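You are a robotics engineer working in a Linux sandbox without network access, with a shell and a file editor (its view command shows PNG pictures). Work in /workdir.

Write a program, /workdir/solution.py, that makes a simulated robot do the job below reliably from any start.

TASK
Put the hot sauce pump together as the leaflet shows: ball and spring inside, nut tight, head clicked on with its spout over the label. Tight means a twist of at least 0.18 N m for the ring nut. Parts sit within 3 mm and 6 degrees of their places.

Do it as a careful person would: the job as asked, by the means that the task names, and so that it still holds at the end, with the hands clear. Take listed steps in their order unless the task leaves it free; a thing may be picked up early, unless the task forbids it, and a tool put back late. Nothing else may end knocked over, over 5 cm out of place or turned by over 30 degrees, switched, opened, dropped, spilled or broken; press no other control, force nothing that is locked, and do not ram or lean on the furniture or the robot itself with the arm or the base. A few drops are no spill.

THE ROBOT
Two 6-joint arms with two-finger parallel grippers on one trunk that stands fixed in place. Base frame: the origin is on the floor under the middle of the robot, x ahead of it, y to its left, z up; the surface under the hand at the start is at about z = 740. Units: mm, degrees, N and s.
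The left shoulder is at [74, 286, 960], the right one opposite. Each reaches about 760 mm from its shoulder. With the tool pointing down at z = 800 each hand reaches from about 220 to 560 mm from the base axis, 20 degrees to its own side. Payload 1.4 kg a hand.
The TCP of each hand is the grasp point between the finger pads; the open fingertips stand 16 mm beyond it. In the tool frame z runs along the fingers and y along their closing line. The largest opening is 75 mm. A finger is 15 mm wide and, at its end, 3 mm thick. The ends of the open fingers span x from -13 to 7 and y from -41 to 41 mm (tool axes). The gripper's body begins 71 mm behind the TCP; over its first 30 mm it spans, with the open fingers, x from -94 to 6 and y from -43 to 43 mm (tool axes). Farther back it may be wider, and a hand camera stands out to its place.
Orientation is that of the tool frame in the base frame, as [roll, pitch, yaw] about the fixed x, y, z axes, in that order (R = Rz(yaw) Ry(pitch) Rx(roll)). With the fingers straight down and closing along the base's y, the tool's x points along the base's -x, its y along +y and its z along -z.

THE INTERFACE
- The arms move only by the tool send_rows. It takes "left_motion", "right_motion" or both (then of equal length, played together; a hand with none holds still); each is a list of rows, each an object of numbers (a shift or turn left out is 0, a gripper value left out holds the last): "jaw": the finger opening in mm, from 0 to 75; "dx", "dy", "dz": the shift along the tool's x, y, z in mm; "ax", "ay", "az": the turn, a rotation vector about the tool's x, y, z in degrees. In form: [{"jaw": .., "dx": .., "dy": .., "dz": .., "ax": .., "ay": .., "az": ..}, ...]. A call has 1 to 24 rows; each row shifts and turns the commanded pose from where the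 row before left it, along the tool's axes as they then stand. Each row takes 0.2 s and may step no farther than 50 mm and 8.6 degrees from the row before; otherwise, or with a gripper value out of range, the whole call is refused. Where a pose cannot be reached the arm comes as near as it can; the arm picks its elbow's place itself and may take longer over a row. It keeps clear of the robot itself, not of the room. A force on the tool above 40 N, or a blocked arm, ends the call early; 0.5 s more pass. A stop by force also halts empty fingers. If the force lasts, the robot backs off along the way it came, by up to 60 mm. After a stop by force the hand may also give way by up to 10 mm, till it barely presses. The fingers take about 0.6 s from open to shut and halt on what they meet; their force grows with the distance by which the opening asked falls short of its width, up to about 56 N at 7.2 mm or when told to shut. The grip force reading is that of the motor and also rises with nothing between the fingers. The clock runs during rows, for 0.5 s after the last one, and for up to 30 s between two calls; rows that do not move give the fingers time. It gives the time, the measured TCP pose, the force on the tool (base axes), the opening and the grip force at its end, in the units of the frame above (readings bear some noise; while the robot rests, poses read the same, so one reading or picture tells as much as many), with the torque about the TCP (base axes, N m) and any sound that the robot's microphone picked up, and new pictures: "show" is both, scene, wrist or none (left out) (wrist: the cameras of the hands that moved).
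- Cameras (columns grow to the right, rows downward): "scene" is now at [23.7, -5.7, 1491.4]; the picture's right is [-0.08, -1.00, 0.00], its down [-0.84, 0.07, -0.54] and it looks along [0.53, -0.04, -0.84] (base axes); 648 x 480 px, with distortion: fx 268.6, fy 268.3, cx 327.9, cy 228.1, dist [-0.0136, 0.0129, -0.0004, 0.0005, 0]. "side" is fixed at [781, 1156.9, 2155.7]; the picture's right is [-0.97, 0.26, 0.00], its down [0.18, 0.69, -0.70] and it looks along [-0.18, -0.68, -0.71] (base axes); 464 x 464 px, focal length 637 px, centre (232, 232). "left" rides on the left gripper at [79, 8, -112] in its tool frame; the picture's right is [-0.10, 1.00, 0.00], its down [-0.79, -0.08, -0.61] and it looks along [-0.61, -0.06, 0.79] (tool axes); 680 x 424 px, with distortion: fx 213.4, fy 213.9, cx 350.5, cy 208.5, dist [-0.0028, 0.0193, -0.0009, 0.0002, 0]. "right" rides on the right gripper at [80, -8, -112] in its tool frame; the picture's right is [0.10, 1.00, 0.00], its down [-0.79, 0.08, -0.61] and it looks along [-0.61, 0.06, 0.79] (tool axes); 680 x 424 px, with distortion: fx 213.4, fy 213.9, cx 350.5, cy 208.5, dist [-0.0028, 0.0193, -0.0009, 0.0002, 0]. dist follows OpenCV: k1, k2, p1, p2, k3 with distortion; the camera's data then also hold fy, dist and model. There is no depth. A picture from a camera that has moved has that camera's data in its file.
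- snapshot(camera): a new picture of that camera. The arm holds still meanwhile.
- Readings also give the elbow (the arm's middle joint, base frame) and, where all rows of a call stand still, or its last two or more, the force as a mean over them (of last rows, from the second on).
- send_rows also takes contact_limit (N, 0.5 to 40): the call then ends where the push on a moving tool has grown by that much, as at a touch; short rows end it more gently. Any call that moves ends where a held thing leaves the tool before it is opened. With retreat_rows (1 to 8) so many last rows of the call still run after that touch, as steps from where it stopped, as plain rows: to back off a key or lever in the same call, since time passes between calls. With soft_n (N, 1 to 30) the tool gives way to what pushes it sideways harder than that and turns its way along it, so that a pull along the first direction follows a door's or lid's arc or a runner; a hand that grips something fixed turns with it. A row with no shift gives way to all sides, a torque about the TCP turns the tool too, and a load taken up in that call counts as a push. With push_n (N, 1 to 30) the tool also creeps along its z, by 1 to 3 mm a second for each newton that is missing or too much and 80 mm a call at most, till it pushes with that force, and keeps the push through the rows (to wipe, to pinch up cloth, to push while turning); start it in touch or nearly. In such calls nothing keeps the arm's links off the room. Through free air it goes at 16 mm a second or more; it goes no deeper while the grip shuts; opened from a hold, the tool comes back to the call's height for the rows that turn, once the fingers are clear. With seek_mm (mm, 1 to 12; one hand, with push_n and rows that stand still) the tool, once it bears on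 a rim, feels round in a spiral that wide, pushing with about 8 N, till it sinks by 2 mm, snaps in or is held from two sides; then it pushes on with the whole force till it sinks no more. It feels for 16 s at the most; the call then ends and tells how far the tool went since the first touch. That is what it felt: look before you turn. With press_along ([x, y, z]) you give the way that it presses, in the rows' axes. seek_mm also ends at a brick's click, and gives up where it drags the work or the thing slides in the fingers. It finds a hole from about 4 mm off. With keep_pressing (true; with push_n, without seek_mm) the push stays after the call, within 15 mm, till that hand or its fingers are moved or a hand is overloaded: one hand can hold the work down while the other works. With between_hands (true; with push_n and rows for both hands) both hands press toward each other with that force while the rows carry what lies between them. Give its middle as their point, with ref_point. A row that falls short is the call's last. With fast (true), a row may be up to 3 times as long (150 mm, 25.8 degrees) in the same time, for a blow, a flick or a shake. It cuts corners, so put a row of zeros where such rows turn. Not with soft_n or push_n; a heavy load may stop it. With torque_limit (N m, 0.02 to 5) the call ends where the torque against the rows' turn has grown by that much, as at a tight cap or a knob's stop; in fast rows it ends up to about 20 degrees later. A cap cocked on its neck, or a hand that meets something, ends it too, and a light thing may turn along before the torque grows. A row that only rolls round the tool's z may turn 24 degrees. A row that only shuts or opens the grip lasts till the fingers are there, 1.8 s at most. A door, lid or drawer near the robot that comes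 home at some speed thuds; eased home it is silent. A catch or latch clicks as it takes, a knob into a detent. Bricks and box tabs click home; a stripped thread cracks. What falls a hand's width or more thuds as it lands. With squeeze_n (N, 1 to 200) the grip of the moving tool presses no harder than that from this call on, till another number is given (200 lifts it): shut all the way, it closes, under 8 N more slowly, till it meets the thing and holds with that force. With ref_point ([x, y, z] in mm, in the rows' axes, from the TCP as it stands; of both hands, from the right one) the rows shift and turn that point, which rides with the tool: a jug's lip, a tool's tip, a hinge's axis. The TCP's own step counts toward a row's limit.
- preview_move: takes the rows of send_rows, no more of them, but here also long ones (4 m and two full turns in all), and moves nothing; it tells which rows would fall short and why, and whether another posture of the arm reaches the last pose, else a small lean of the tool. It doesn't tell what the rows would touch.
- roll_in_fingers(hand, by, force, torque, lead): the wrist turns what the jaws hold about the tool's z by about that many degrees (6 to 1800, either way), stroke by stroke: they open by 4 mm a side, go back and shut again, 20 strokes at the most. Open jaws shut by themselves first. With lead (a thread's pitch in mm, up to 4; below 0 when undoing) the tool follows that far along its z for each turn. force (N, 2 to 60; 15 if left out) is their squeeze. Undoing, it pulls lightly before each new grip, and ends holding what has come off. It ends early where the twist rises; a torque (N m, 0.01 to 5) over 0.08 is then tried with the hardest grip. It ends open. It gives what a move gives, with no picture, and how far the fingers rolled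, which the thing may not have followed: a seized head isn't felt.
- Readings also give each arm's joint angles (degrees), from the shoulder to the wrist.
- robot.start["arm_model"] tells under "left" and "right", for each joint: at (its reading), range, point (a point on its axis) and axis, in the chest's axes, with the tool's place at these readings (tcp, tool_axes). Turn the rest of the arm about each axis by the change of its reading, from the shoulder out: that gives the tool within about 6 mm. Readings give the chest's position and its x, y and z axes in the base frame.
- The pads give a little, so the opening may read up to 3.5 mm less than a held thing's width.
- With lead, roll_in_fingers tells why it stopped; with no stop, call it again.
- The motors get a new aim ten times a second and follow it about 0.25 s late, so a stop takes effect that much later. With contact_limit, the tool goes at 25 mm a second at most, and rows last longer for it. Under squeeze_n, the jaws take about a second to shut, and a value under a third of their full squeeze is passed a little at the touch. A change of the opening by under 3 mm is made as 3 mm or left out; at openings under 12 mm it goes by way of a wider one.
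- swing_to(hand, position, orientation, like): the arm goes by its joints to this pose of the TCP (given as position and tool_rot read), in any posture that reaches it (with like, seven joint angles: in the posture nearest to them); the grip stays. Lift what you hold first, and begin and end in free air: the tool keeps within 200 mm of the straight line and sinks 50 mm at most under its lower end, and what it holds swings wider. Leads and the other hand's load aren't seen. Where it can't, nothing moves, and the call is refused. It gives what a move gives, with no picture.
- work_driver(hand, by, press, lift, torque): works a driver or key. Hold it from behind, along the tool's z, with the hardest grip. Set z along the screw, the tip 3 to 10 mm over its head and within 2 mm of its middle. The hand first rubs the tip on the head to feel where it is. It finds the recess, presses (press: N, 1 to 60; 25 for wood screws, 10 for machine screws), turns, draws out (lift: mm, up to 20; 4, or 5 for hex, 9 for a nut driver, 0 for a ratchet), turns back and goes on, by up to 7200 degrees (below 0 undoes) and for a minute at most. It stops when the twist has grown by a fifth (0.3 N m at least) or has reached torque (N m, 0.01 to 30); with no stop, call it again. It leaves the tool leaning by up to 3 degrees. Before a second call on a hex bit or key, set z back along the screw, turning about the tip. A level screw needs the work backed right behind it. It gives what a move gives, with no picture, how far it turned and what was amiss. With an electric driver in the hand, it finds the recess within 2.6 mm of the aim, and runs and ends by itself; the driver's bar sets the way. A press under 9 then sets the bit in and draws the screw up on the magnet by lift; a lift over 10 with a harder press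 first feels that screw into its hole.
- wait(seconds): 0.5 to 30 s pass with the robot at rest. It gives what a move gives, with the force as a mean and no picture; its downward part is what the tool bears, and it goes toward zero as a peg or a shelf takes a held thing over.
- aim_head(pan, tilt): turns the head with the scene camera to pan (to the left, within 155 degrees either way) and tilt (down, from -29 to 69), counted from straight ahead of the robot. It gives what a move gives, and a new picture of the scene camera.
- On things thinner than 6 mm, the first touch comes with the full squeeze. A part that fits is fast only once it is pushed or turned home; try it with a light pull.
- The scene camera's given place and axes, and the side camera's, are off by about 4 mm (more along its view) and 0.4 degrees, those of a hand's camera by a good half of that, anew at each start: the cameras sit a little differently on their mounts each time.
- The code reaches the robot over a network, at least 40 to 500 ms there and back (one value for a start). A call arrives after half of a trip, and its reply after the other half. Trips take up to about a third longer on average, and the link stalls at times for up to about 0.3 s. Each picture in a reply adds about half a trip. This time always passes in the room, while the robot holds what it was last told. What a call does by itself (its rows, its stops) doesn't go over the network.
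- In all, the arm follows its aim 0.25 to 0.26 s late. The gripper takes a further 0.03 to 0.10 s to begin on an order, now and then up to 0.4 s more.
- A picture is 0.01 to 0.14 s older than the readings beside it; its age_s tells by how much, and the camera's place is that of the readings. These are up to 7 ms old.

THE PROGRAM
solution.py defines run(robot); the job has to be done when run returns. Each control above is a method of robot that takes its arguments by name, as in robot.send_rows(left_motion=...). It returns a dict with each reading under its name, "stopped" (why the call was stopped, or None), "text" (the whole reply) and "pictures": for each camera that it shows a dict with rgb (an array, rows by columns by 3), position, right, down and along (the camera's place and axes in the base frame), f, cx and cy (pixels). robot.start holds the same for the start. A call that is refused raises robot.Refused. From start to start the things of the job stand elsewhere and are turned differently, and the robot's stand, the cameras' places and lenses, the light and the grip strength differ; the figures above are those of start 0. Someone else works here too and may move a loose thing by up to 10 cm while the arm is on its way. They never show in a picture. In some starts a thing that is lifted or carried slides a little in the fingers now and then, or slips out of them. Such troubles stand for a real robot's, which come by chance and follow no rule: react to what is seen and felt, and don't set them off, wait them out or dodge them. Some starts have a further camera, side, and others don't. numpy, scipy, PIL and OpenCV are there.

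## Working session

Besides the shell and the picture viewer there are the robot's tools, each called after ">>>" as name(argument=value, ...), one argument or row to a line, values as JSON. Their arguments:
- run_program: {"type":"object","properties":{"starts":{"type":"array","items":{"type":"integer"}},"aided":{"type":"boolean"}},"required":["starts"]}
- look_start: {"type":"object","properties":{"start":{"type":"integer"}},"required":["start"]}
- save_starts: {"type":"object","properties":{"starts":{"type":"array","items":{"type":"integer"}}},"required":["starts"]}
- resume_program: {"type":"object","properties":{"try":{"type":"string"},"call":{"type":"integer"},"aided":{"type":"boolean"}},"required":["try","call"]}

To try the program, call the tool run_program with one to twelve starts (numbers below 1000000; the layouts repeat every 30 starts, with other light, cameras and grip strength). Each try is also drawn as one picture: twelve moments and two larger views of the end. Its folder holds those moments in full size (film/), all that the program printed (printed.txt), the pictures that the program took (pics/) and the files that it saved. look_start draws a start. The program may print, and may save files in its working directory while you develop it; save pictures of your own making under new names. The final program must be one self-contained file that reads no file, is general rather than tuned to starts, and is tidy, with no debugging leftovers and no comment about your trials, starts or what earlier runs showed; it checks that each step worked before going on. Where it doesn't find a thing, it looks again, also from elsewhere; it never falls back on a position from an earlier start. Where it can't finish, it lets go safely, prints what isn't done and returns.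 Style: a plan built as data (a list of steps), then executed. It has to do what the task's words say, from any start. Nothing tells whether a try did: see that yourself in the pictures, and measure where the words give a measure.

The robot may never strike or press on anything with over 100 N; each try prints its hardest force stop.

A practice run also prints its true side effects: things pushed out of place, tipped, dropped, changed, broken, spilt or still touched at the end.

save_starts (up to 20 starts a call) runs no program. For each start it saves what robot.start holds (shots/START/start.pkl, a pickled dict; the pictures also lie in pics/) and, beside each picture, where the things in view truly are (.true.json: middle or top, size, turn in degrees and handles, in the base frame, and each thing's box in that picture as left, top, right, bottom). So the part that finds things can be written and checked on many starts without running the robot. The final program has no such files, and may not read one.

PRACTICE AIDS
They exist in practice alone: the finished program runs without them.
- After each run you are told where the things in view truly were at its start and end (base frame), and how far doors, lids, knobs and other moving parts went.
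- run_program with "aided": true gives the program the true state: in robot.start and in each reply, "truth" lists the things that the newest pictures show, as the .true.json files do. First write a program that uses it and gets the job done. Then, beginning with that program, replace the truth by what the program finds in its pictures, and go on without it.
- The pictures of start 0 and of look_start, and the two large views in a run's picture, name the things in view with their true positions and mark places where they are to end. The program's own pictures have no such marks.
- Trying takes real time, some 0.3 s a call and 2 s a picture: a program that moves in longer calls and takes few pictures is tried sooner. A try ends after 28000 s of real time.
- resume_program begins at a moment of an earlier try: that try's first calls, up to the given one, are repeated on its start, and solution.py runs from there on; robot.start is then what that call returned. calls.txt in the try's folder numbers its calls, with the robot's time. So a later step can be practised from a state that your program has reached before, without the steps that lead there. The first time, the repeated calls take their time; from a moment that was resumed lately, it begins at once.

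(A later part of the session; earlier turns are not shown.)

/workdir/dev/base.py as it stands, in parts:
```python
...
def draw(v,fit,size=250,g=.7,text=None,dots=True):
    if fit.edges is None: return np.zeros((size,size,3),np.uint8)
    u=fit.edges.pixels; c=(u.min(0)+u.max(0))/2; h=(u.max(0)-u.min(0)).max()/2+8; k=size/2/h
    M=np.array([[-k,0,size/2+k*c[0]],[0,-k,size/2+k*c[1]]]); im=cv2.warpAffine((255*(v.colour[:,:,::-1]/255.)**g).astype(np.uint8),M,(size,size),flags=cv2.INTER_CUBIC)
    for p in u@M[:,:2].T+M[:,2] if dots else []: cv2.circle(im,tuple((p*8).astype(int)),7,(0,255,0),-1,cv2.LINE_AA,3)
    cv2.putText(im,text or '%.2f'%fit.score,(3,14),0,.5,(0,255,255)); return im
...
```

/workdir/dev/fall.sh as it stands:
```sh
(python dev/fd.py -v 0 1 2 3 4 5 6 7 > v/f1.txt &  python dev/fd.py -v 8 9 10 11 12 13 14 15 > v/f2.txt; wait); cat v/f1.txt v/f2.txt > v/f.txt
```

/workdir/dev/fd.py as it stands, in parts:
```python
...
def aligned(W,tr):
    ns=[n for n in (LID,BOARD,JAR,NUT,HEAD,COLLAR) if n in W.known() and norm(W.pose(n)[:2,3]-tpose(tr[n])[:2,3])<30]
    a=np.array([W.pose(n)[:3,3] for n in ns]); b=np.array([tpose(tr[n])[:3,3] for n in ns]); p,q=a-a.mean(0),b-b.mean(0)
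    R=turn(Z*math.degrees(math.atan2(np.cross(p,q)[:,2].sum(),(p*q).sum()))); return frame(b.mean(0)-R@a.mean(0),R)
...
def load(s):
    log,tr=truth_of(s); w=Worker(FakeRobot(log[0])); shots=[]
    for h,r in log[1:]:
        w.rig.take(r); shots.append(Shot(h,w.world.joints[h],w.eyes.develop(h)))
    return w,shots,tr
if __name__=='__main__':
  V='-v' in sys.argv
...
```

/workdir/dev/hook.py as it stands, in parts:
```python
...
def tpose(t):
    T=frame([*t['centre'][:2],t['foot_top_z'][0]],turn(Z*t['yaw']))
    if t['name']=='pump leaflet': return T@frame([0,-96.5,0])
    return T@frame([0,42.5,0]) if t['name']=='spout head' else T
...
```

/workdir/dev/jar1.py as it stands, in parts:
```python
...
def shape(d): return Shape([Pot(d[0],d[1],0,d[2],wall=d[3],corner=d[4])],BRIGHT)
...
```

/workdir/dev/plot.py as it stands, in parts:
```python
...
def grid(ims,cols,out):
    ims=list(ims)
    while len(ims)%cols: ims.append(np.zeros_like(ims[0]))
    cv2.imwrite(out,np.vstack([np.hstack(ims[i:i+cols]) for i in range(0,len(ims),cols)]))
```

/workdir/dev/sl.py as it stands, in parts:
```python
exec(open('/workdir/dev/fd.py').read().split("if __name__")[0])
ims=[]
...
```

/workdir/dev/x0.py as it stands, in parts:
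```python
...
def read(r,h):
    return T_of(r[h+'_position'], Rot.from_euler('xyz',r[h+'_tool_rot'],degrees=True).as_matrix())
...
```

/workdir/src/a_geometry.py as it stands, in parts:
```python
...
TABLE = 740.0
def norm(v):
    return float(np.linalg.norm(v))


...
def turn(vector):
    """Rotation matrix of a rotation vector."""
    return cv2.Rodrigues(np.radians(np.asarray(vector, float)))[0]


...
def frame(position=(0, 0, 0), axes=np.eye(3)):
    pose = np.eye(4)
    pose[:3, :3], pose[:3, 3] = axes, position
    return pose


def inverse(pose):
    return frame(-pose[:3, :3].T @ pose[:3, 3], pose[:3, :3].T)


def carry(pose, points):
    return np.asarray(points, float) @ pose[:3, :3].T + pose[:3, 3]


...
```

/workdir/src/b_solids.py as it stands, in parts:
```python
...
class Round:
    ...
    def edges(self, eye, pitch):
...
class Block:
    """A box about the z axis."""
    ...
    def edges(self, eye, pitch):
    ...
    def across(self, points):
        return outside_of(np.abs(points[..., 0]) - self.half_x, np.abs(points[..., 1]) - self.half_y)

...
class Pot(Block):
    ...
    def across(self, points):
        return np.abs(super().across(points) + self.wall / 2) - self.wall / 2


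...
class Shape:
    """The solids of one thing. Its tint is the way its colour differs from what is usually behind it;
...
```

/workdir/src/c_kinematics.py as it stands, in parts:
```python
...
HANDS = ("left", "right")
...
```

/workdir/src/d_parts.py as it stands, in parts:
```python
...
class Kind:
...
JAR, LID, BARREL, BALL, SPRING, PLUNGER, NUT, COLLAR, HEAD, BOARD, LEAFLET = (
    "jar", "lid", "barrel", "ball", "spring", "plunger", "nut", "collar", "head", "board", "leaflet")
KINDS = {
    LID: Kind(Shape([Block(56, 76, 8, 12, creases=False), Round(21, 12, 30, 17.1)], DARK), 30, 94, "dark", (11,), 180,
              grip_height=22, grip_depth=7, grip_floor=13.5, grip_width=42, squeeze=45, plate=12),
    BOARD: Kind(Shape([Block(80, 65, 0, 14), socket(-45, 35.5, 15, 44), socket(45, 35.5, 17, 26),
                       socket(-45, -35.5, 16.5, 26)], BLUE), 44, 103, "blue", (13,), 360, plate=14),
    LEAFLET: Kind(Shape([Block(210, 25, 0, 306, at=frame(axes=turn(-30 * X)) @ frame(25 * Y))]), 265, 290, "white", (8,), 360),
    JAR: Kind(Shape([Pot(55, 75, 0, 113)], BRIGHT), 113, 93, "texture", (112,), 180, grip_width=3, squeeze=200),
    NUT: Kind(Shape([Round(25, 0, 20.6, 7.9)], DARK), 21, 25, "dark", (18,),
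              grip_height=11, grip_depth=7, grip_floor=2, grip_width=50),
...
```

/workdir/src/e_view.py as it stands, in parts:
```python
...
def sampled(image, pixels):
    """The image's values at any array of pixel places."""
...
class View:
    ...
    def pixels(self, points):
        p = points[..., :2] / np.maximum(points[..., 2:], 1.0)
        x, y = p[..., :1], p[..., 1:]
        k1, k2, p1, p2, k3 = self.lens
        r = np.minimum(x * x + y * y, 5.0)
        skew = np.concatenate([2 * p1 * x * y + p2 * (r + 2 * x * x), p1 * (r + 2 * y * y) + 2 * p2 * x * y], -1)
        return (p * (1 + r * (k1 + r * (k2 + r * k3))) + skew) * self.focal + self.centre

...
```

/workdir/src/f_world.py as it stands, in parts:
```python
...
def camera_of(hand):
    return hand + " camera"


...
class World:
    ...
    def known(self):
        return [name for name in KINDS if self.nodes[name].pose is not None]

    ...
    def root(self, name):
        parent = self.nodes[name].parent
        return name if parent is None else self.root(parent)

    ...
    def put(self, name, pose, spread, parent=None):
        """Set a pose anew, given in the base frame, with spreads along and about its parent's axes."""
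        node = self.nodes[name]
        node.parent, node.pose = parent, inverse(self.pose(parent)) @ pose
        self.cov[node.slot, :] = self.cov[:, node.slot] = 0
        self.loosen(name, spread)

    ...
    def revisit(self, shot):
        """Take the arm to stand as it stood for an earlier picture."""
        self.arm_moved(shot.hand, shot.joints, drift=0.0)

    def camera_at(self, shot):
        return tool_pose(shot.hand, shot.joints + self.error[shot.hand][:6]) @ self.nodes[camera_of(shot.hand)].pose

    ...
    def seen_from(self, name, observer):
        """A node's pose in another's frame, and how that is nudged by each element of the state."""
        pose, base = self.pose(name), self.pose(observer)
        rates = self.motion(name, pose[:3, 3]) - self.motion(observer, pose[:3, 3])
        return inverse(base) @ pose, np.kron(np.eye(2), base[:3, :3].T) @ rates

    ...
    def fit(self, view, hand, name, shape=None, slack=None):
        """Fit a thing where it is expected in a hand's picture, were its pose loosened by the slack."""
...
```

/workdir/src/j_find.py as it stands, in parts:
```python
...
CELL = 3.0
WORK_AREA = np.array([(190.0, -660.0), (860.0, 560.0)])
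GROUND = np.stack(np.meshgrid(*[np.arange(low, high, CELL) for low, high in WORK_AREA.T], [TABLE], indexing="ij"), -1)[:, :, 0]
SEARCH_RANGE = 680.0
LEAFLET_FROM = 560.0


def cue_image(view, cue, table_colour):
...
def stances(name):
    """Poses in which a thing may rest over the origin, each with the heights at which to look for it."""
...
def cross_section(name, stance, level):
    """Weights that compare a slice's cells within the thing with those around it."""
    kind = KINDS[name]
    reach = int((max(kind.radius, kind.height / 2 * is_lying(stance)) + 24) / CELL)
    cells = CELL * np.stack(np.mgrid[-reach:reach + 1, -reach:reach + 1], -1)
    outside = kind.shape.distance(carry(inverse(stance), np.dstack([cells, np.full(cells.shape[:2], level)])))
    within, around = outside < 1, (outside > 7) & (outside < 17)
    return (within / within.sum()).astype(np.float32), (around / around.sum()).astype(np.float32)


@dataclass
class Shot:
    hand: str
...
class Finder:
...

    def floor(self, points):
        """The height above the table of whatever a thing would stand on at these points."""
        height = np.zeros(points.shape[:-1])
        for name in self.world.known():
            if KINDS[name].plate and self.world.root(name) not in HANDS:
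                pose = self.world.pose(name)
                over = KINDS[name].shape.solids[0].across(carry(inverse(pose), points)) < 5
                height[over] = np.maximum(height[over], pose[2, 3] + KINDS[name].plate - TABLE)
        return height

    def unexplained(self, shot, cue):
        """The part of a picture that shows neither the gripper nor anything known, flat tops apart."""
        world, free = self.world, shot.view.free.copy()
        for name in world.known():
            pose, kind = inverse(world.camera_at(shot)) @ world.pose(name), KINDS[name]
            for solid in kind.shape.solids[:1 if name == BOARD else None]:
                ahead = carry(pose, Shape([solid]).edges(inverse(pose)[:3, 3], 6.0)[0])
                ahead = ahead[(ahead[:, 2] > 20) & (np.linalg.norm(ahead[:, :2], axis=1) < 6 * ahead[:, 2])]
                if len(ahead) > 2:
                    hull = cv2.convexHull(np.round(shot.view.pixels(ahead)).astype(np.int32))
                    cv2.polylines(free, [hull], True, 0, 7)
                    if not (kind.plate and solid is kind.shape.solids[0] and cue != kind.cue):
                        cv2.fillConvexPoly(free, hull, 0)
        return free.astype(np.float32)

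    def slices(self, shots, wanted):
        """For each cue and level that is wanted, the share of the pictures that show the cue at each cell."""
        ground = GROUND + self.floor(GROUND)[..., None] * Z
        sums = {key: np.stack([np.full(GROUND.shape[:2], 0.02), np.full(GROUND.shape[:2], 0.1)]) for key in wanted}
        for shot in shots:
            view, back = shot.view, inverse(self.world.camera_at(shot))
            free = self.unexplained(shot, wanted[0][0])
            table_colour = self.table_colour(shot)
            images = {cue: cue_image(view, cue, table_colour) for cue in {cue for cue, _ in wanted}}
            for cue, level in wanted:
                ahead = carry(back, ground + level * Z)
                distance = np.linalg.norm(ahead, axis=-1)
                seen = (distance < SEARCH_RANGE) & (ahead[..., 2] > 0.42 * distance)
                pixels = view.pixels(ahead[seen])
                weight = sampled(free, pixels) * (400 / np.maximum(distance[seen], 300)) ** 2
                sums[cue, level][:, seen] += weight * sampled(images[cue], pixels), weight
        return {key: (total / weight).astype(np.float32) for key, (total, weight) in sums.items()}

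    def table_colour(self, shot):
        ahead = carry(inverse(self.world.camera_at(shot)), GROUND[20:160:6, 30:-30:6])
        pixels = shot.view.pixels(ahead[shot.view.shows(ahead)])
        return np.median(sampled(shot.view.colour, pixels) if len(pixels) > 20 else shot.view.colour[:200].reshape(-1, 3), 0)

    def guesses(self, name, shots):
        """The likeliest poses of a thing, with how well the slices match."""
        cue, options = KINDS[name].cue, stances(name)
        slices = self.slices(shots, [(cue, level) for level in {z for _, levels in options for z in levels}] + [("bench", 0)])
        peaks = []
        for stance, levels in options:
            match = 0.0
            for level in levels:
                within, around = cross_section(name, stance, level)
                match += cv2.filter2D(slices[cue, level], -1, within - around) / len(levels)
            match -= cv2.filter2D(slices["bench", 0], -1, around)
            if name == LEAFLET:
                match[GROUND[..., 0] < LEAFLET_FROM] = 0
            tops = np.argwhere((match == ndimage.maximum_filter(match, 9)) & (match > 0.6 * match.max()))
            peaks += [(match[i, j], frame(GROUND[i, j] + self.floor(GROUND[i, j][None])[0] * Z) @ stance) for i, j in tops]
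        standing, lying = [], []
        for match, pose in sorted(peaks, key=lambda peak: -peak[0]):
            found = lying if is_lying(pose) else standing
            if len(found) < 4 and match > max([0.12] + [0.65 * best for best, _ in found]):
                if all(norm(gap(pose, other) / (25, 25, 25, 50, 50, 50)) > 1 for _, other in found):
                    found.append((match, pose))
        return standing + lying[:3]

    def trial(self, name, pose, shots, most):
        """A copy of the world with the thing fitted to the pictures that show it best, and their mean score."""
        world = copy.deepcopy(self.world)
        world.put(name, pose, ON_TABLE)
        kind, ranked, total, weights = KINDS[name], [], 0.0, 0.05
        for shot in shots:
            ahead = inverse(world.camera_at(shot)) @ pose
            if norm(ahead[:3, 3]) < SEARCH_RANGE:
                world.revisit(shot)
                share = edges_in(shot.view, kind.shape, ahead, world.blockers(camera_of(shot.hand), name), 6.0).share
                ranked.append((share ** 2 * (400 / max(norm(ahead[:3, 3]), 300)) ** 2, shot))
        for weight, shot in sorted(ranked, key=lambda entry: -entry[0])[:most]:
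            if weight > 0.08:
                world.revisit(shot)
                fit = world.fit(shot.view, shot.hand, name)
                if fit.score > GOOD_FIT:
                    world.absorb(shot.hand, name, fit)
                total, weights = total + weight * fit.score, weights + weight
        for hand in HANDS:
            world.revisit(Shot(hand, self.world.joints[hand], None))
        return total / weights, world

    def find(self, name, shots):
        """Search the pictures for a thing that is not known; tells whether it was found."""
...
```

```bash
cd /workdir; python - <<'P'
s=open('src/j_find.py').read()
a=s.index('    def floor(self'); b=s.index('    def unexplained')
s=s[:a]+'''    def floors(self, name):
        """The cells of each level surface on which a thing may stand, and which of them are free."""
        world = self.world
        others = [other for other in world.known() if world.root(other) not in HANDS]
        floors = [(GROUND, GROUND[..., 0] > (LEAFLET_FROM if name == LEAFLET else 0))]
        for other in others:
            if KINDS[other].plate and name not in BULKY:
                pose = world.pose(other)
                i, j = np.maximum((pose[:2, 3] - 130 - WORK_AREA[0]) // CELL, 0).astype(int)
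                cells = GROUND[i:i + 87, j:j + 87] + (pose[2, 3] + KINDS[other].plate - TABLE) * Z
                floors.append((cells, KINDS[other].shape.solids[0].across(carry(inverse(pose), cells)) < 4))
        for cells, free in floors:
            for other in others:
                free &= KINDS[other].shape.distance(carry(inverse(world.pose(other)), cells + 7 * Z)) > 3.5
        return floors

'''+s[b:]
a=s.index('    def slices(self'); b=s.index('    def table_colour')
s=s[:a]+'''    def evidence(self, shots, cue):
        """For each picture: its view, the base frame in its camera's, and the images of the cue, of the benches
        beside the table and of what is unexplained."""
        found = []
        for shot in shots:
            table_colour = self.table_colour(shot)
            images = [cue_image(shot.view, key, table_colour) for key in (cue, "bench")] + [self.unexplained(shot, cue)]
            found.append((shot.view, inverse(self.world.camera_at(shot)), np.dstack(images).astype(np.float32)))
        return found

'''+s[b:]
s=s.replace('''@dataclass
class Shot:''','''def slice_at(cells, evidence):
    """The share of the pictures that show the cue, and that show a bench, at each cell."""
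    sums = np.tile((0.02, 0.0, 0.1), cells.shape[:2] + (1,))
    for view, back, images in evidence:
        ahead = carry(back, cells)
        distance = np.linalg.norm(ahead, axis=-1)
        seen = (distance < SEARCH_RANGE) & (ahead[..., 2] > 0.42 * distance)
        values = sampled(images, view.pixels(ahead[seen]))
        values[:, :2] *= values[:, 2:]
        sums[seen] += values * nearness(distance[seen])[:, None]
    return (sums[..., :2] / sums[..., 2:]).astype(np.float32)


def nearness(distance):
    return (400 / np.maximum(distance, 300)) ** 2


@dataclass
class Shot:''')
a=s.index('        cue, options = KINDS'); b=s.index('        standing, lying = [], []')
s=s[:a]+'''        evidence, options, peaks = self.evidence(shots, KINDS[name].cue), stances(name), []
        for cells, free in self.floors(name):
            slices = {z: slice_at(cells + z * Z, evidence) for z in {z for _, levels in options for z in levels}}
            for stance, levels in options:
                match = 0.0
                for level in levels:
                    within, around = cross_section(name, stance, level)
                    match += cv2.filter2D(slices[level][..., 0], -1, within - around) / len(levels)
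                match = free * (match - cv2.filter2D(slices[min(levels)][..., 1], -1, around))
                tops = np.argwhere((match == ndimage.maximum_filter(match, 9)) & (match > max(0.6 * match.max(), 0.12)))
                peaks += [(match[i, j], frame(cells[i, j]) @ stance) for i, j in tops]
'''+s[b:]
s=s.replace("match > max([0.12] + [0.65 * best for best, _ in found])","all(match > 0.65 * best for best, _ in found)")
s=s.replace("(400 / max(norm(ahead[:3, 3]), 300)) ** 2","nearness(norm(ahead[:3, 3]))")
s=s.replace("LEAFLET_FROM = 560.0\n","LEAFLET_FROM = 560.0\nBULKY = (LID, BOARD, JAR, LEAFLET)\n")
s=s.replace("return free.astype(np.float32)","return free").replace("cv2.polylines(free, [hull], True, 0, 7)","cv2.polylines(free, [hull], True, 0, 9)")
open('src/j_find.py','w').write(s)
s=open('src/d_parts.py').read()
a=s.index('    LEAFLET: Kind'); b=s.index('    JAR: Kind'); c=s.index('    NUT: Kind')
s=s[:a]+s[b:c]+'''    LEAFLET: Kind(Shape([Block(210, 25, 0, 306, at=frame(axes=turn(-30 * X)) @ frame(25 * Y)),
                         Block(225, 120, 0, 5, at=frame(115 * Y))]), 265, 290, "white", (8,), 360),
'''+s[c:]
open('src/d_parts.py','w').write(s)
P
bash dev/fall.sh; grep -h "==\|!!" v/f.txt | cut -c1-200; grep -h "jar\|ball" v/f.txt | cut -c1-160; grep label v/f.txt | cut -c1-60 | tail -3
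```

```text
== start 0
== start 1
   !! leaflet [190.24  -5.82   0.01] 6.5  0.7s
== start 2
== start 3
   !! barrel [ 5.53 -5.73 -0.1 ] 0.5 [*0.65 0.75] [0.50 0.25L] [0.48 0.21L] [0.43 0.22L] 3.1s
== start 4
   !! leaflet [167.33   8.93  -0.02] -18.9  0.8s
   !! barrel [ 5.    0.36 -0.15] 0.3 [*0.46 0.72] [0.33 0.17] [0.30 0.14] [0.48 0.33L] [0.48 0.34L] [0.47 0.28L] 3.5s
== start 5
== start 6
== start 7
   !! spring [-2.65 -4.65 -0.01] 0.0 [0.64 0.57] [0.51 0.22] [0.50 0.18] [0.49 0.27] [0.80 0.44L] [0.80 0.46L] [0.67 0.29L] 1.7s
== start 8
   !! leaflet [ -0.53 -15.14   0.  ] 2.9  0.9s
== start 9
== start 10
   !! leaflet [111.35  -3.99   0.01] 3.4  0.8s
== start 11
   !! leaflet [138.67 -33.44   0.  ] 15.8  0.9s
   !! spring NOT FOUND 0.0 [0.49 0.23] [0.45 0.26] [0.43 0.29] [0.43 0.33] [0.57 0.16L] [0.57 0.37L] [0.55 0.39L] 1.2s
== start 12
   !! leaflet [137.43 -34.93   0.02] 17.9  0.7s
== start 13
== start 14
   !! leaflet [184.42  -4.39  -0.  ] 7.3  0.9s
== start 15
      jar [ 0.23 -0.19  0.06] -0.2 [*0.63 0.64] 1.5s
      ball [-1.9  -0.83 -0.04] 0.0 [0.86 0.48] 0.6s
      jar [ 2.1  -0.2  -0.18] 0.3 [*0.48 0.63] 1.3s
      ball [-1.04 -0.45 -0.04] 0.0 [*0.86 0.61] [0.61 0.26] [0.58 0.21] [0.57 0.24] 1.5s
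      jar [ 1.8   1.52 -0.11] 0.0 [*0.60 0.63] 1.2s
      ball [-1.43 -1.65 -0.05] 0.0 [*0.79 0.57] [0.57 0.38] [0.56 0.29] [0.55 0.40] 1.4s
      jar [-0.43 -1.67  0.08] 0.1 [*0.57 0.66] 1.1s
      ball [-1.01 -2.45 -0.03] 0.0 [*0.91 0.55] 0.7s
      jar [-0.08 -0.94 -0.05] -0.4 [*0.64 0.77] 1.4s
      ball [-2.35 -0.97 -0.03] 0.0 [*0.91 0.59] [0.62 0.26] 0.8s
      jar [ 1.02 -0.43  0.05] -0.1 [*0.59 0.71] 1.7s
      ball [-3.04 -0.69  0.  ] 0.0 [*0.83 0.58] [0.61 0.39] 0.8s
      jar [ 0.76 -0.18 -0.05] 0.1 [*0.45 0.70] 1.5s
      ball [-1.27 -3.94 -0.01] 0.0 [*0.86 0.52] [0.59 0.38] [0.57 0.38] [0.57 0.43] 1.2s
      jar [ 3.48  0.45 -0.13] -0.4 [*0.45 0.65] 1.4s
      ball [0.5  0.34 0.02] 0.0 [*0.86 0.63] [0.64 0.41] [0.56 0.45] 1.0s
      jar [ 1.61  0.   -0.03] -0.2 [*0.61 0.74] 1.4s
      ball [-2.26 -2.03 -0.  ] 0.0 [0.87 0.60] [0.57 0.32] 0.7s
      jar [ 2.04 -0.04 -0.09] -0.1 [*0.51 0.66] 1.2s
      ball [-1.61  0.06  0.01] 0.0 [0.86 0.53] 0.7s
      jar [ 2.25  0.05 -0.19] -0.2 [*0.53 0.68] 1.5s
      ball [-2.57 -0.98 -0.02] 0.0 [*0.88 0.48] 1.1s
      jar [ 2.62  0.46 -0.13] 0.1 [*0.55 0.75] 1.2s
      ball [-2.48  0.11  0.03] 0.0 [*0.83 0.58] [0.58 0.36] [0.55 0.42] 0.7s
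      jar [ 1.36 -1.46  0.03] 0.0 [*0.60 0.71] 1.3s
      ball [-3.77 -0.75  0.02] 0.0 [*0.80 0.51] [0.57 0.29] [0.56 0.23] [0.53 0.23] 1.1s
      jar [ 1.98 -0.56 -0.07] -0.5 [*0.61 0.70] 1.7s
      ball [-3.31  0.9  -0.08] 0.0 [*0.67 0.43] [0.57 0.31] [0.56 0.24] [0.56 0.24] 1.4s
      jar [ 2.07 -0.99 -0.06] -0.3 [*0.58 0.71] 1.4s
      ball [-2.25  1.38  0.02] 0.0 [*0.82 0.51] [0.67 0.41] [0.65 0.32] [0.64 0.28] 1.1s
      jar [ 1.35  0.58 -0.16] -0.5 [*0.46 0.57] 1.5s
      ball [-3.87 -0.    0.03] 0.0 [*0.71 0.49] [0.58 0.22] [0.57 0.22] [0.56 0.39] 1.2s
   label side 0.00/0.00 other 0.00/2.11 time 21
   label side 0.60/1.55 other 0.00/0.00 time 18
   label side 0.83/2.71 other 0.00/0.00 time 19
```

```bash
cd /workdir; python - <<'P'
s=open('src/j_find.py').read()
s=s.replace("    outside = kind.shape.distance(carry(inverse(stance), np.dstack","    shape = Shape(kind.shape.solids[:1]) if name in BULKY else kind.shape\n    outside = shape.distance(carry(inverse(stance), np.dstack")
open('src/j_find.py','w').write(s)
P
cat > dev/cr.py <<'P'
exec(open('/workdir/dev/fd.py').read().split("if __name__")[0])
ims=[]
for a in sys.argv[1:]:
    s,name=a.split(':'); w,shots,tr=load(int(s)); F=Finder(w.world)
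    for n in KINDS:
        if n==name: break
        F.find(n,shots)
    A=inverse(aligned(w.world,tr)); p=A@tpose(tr[name]); W=w.world; W.put(name,p,(3,3,.1,.1,.1,1)); row=[]
    for sh in shots:
        W.revisit(sh); d=norm(W.seen_from(name,camera_of(sh.hand))[0][:3,3]); f=W.fit(sh.view,sh.hand,name)
        if f.edges is not None:
            a=draw(sh.view,f,200,text='%.2f d%.0f s%.1f'%(f.score,d,f.edges.share)); c=sh.view.colour; sh.view.colour=np.dstack([sh.view.texture*255]*3); b=draw(sh.view,f,200,g=1); sh.view.colour=c; row.append((d,np.vstack([a,b])))
    row=[r[1] for r in sorted(row,key=lambda r:r[0])][:6]; ims+=row+[row[0]*0]*(6-len(row))
grid(ims,6,'v/a.png')
P
python dev/cr.py 11:spring 13:ball 2:spring; python dev/fd.py 1 9 | cut -c1-200
```

```text
== start 1
   label side 0.00/0.00 other 0.00/3.11 time 15
== start 9
   label side 0.71/2.74 other 0.00/0.00 time 16
```

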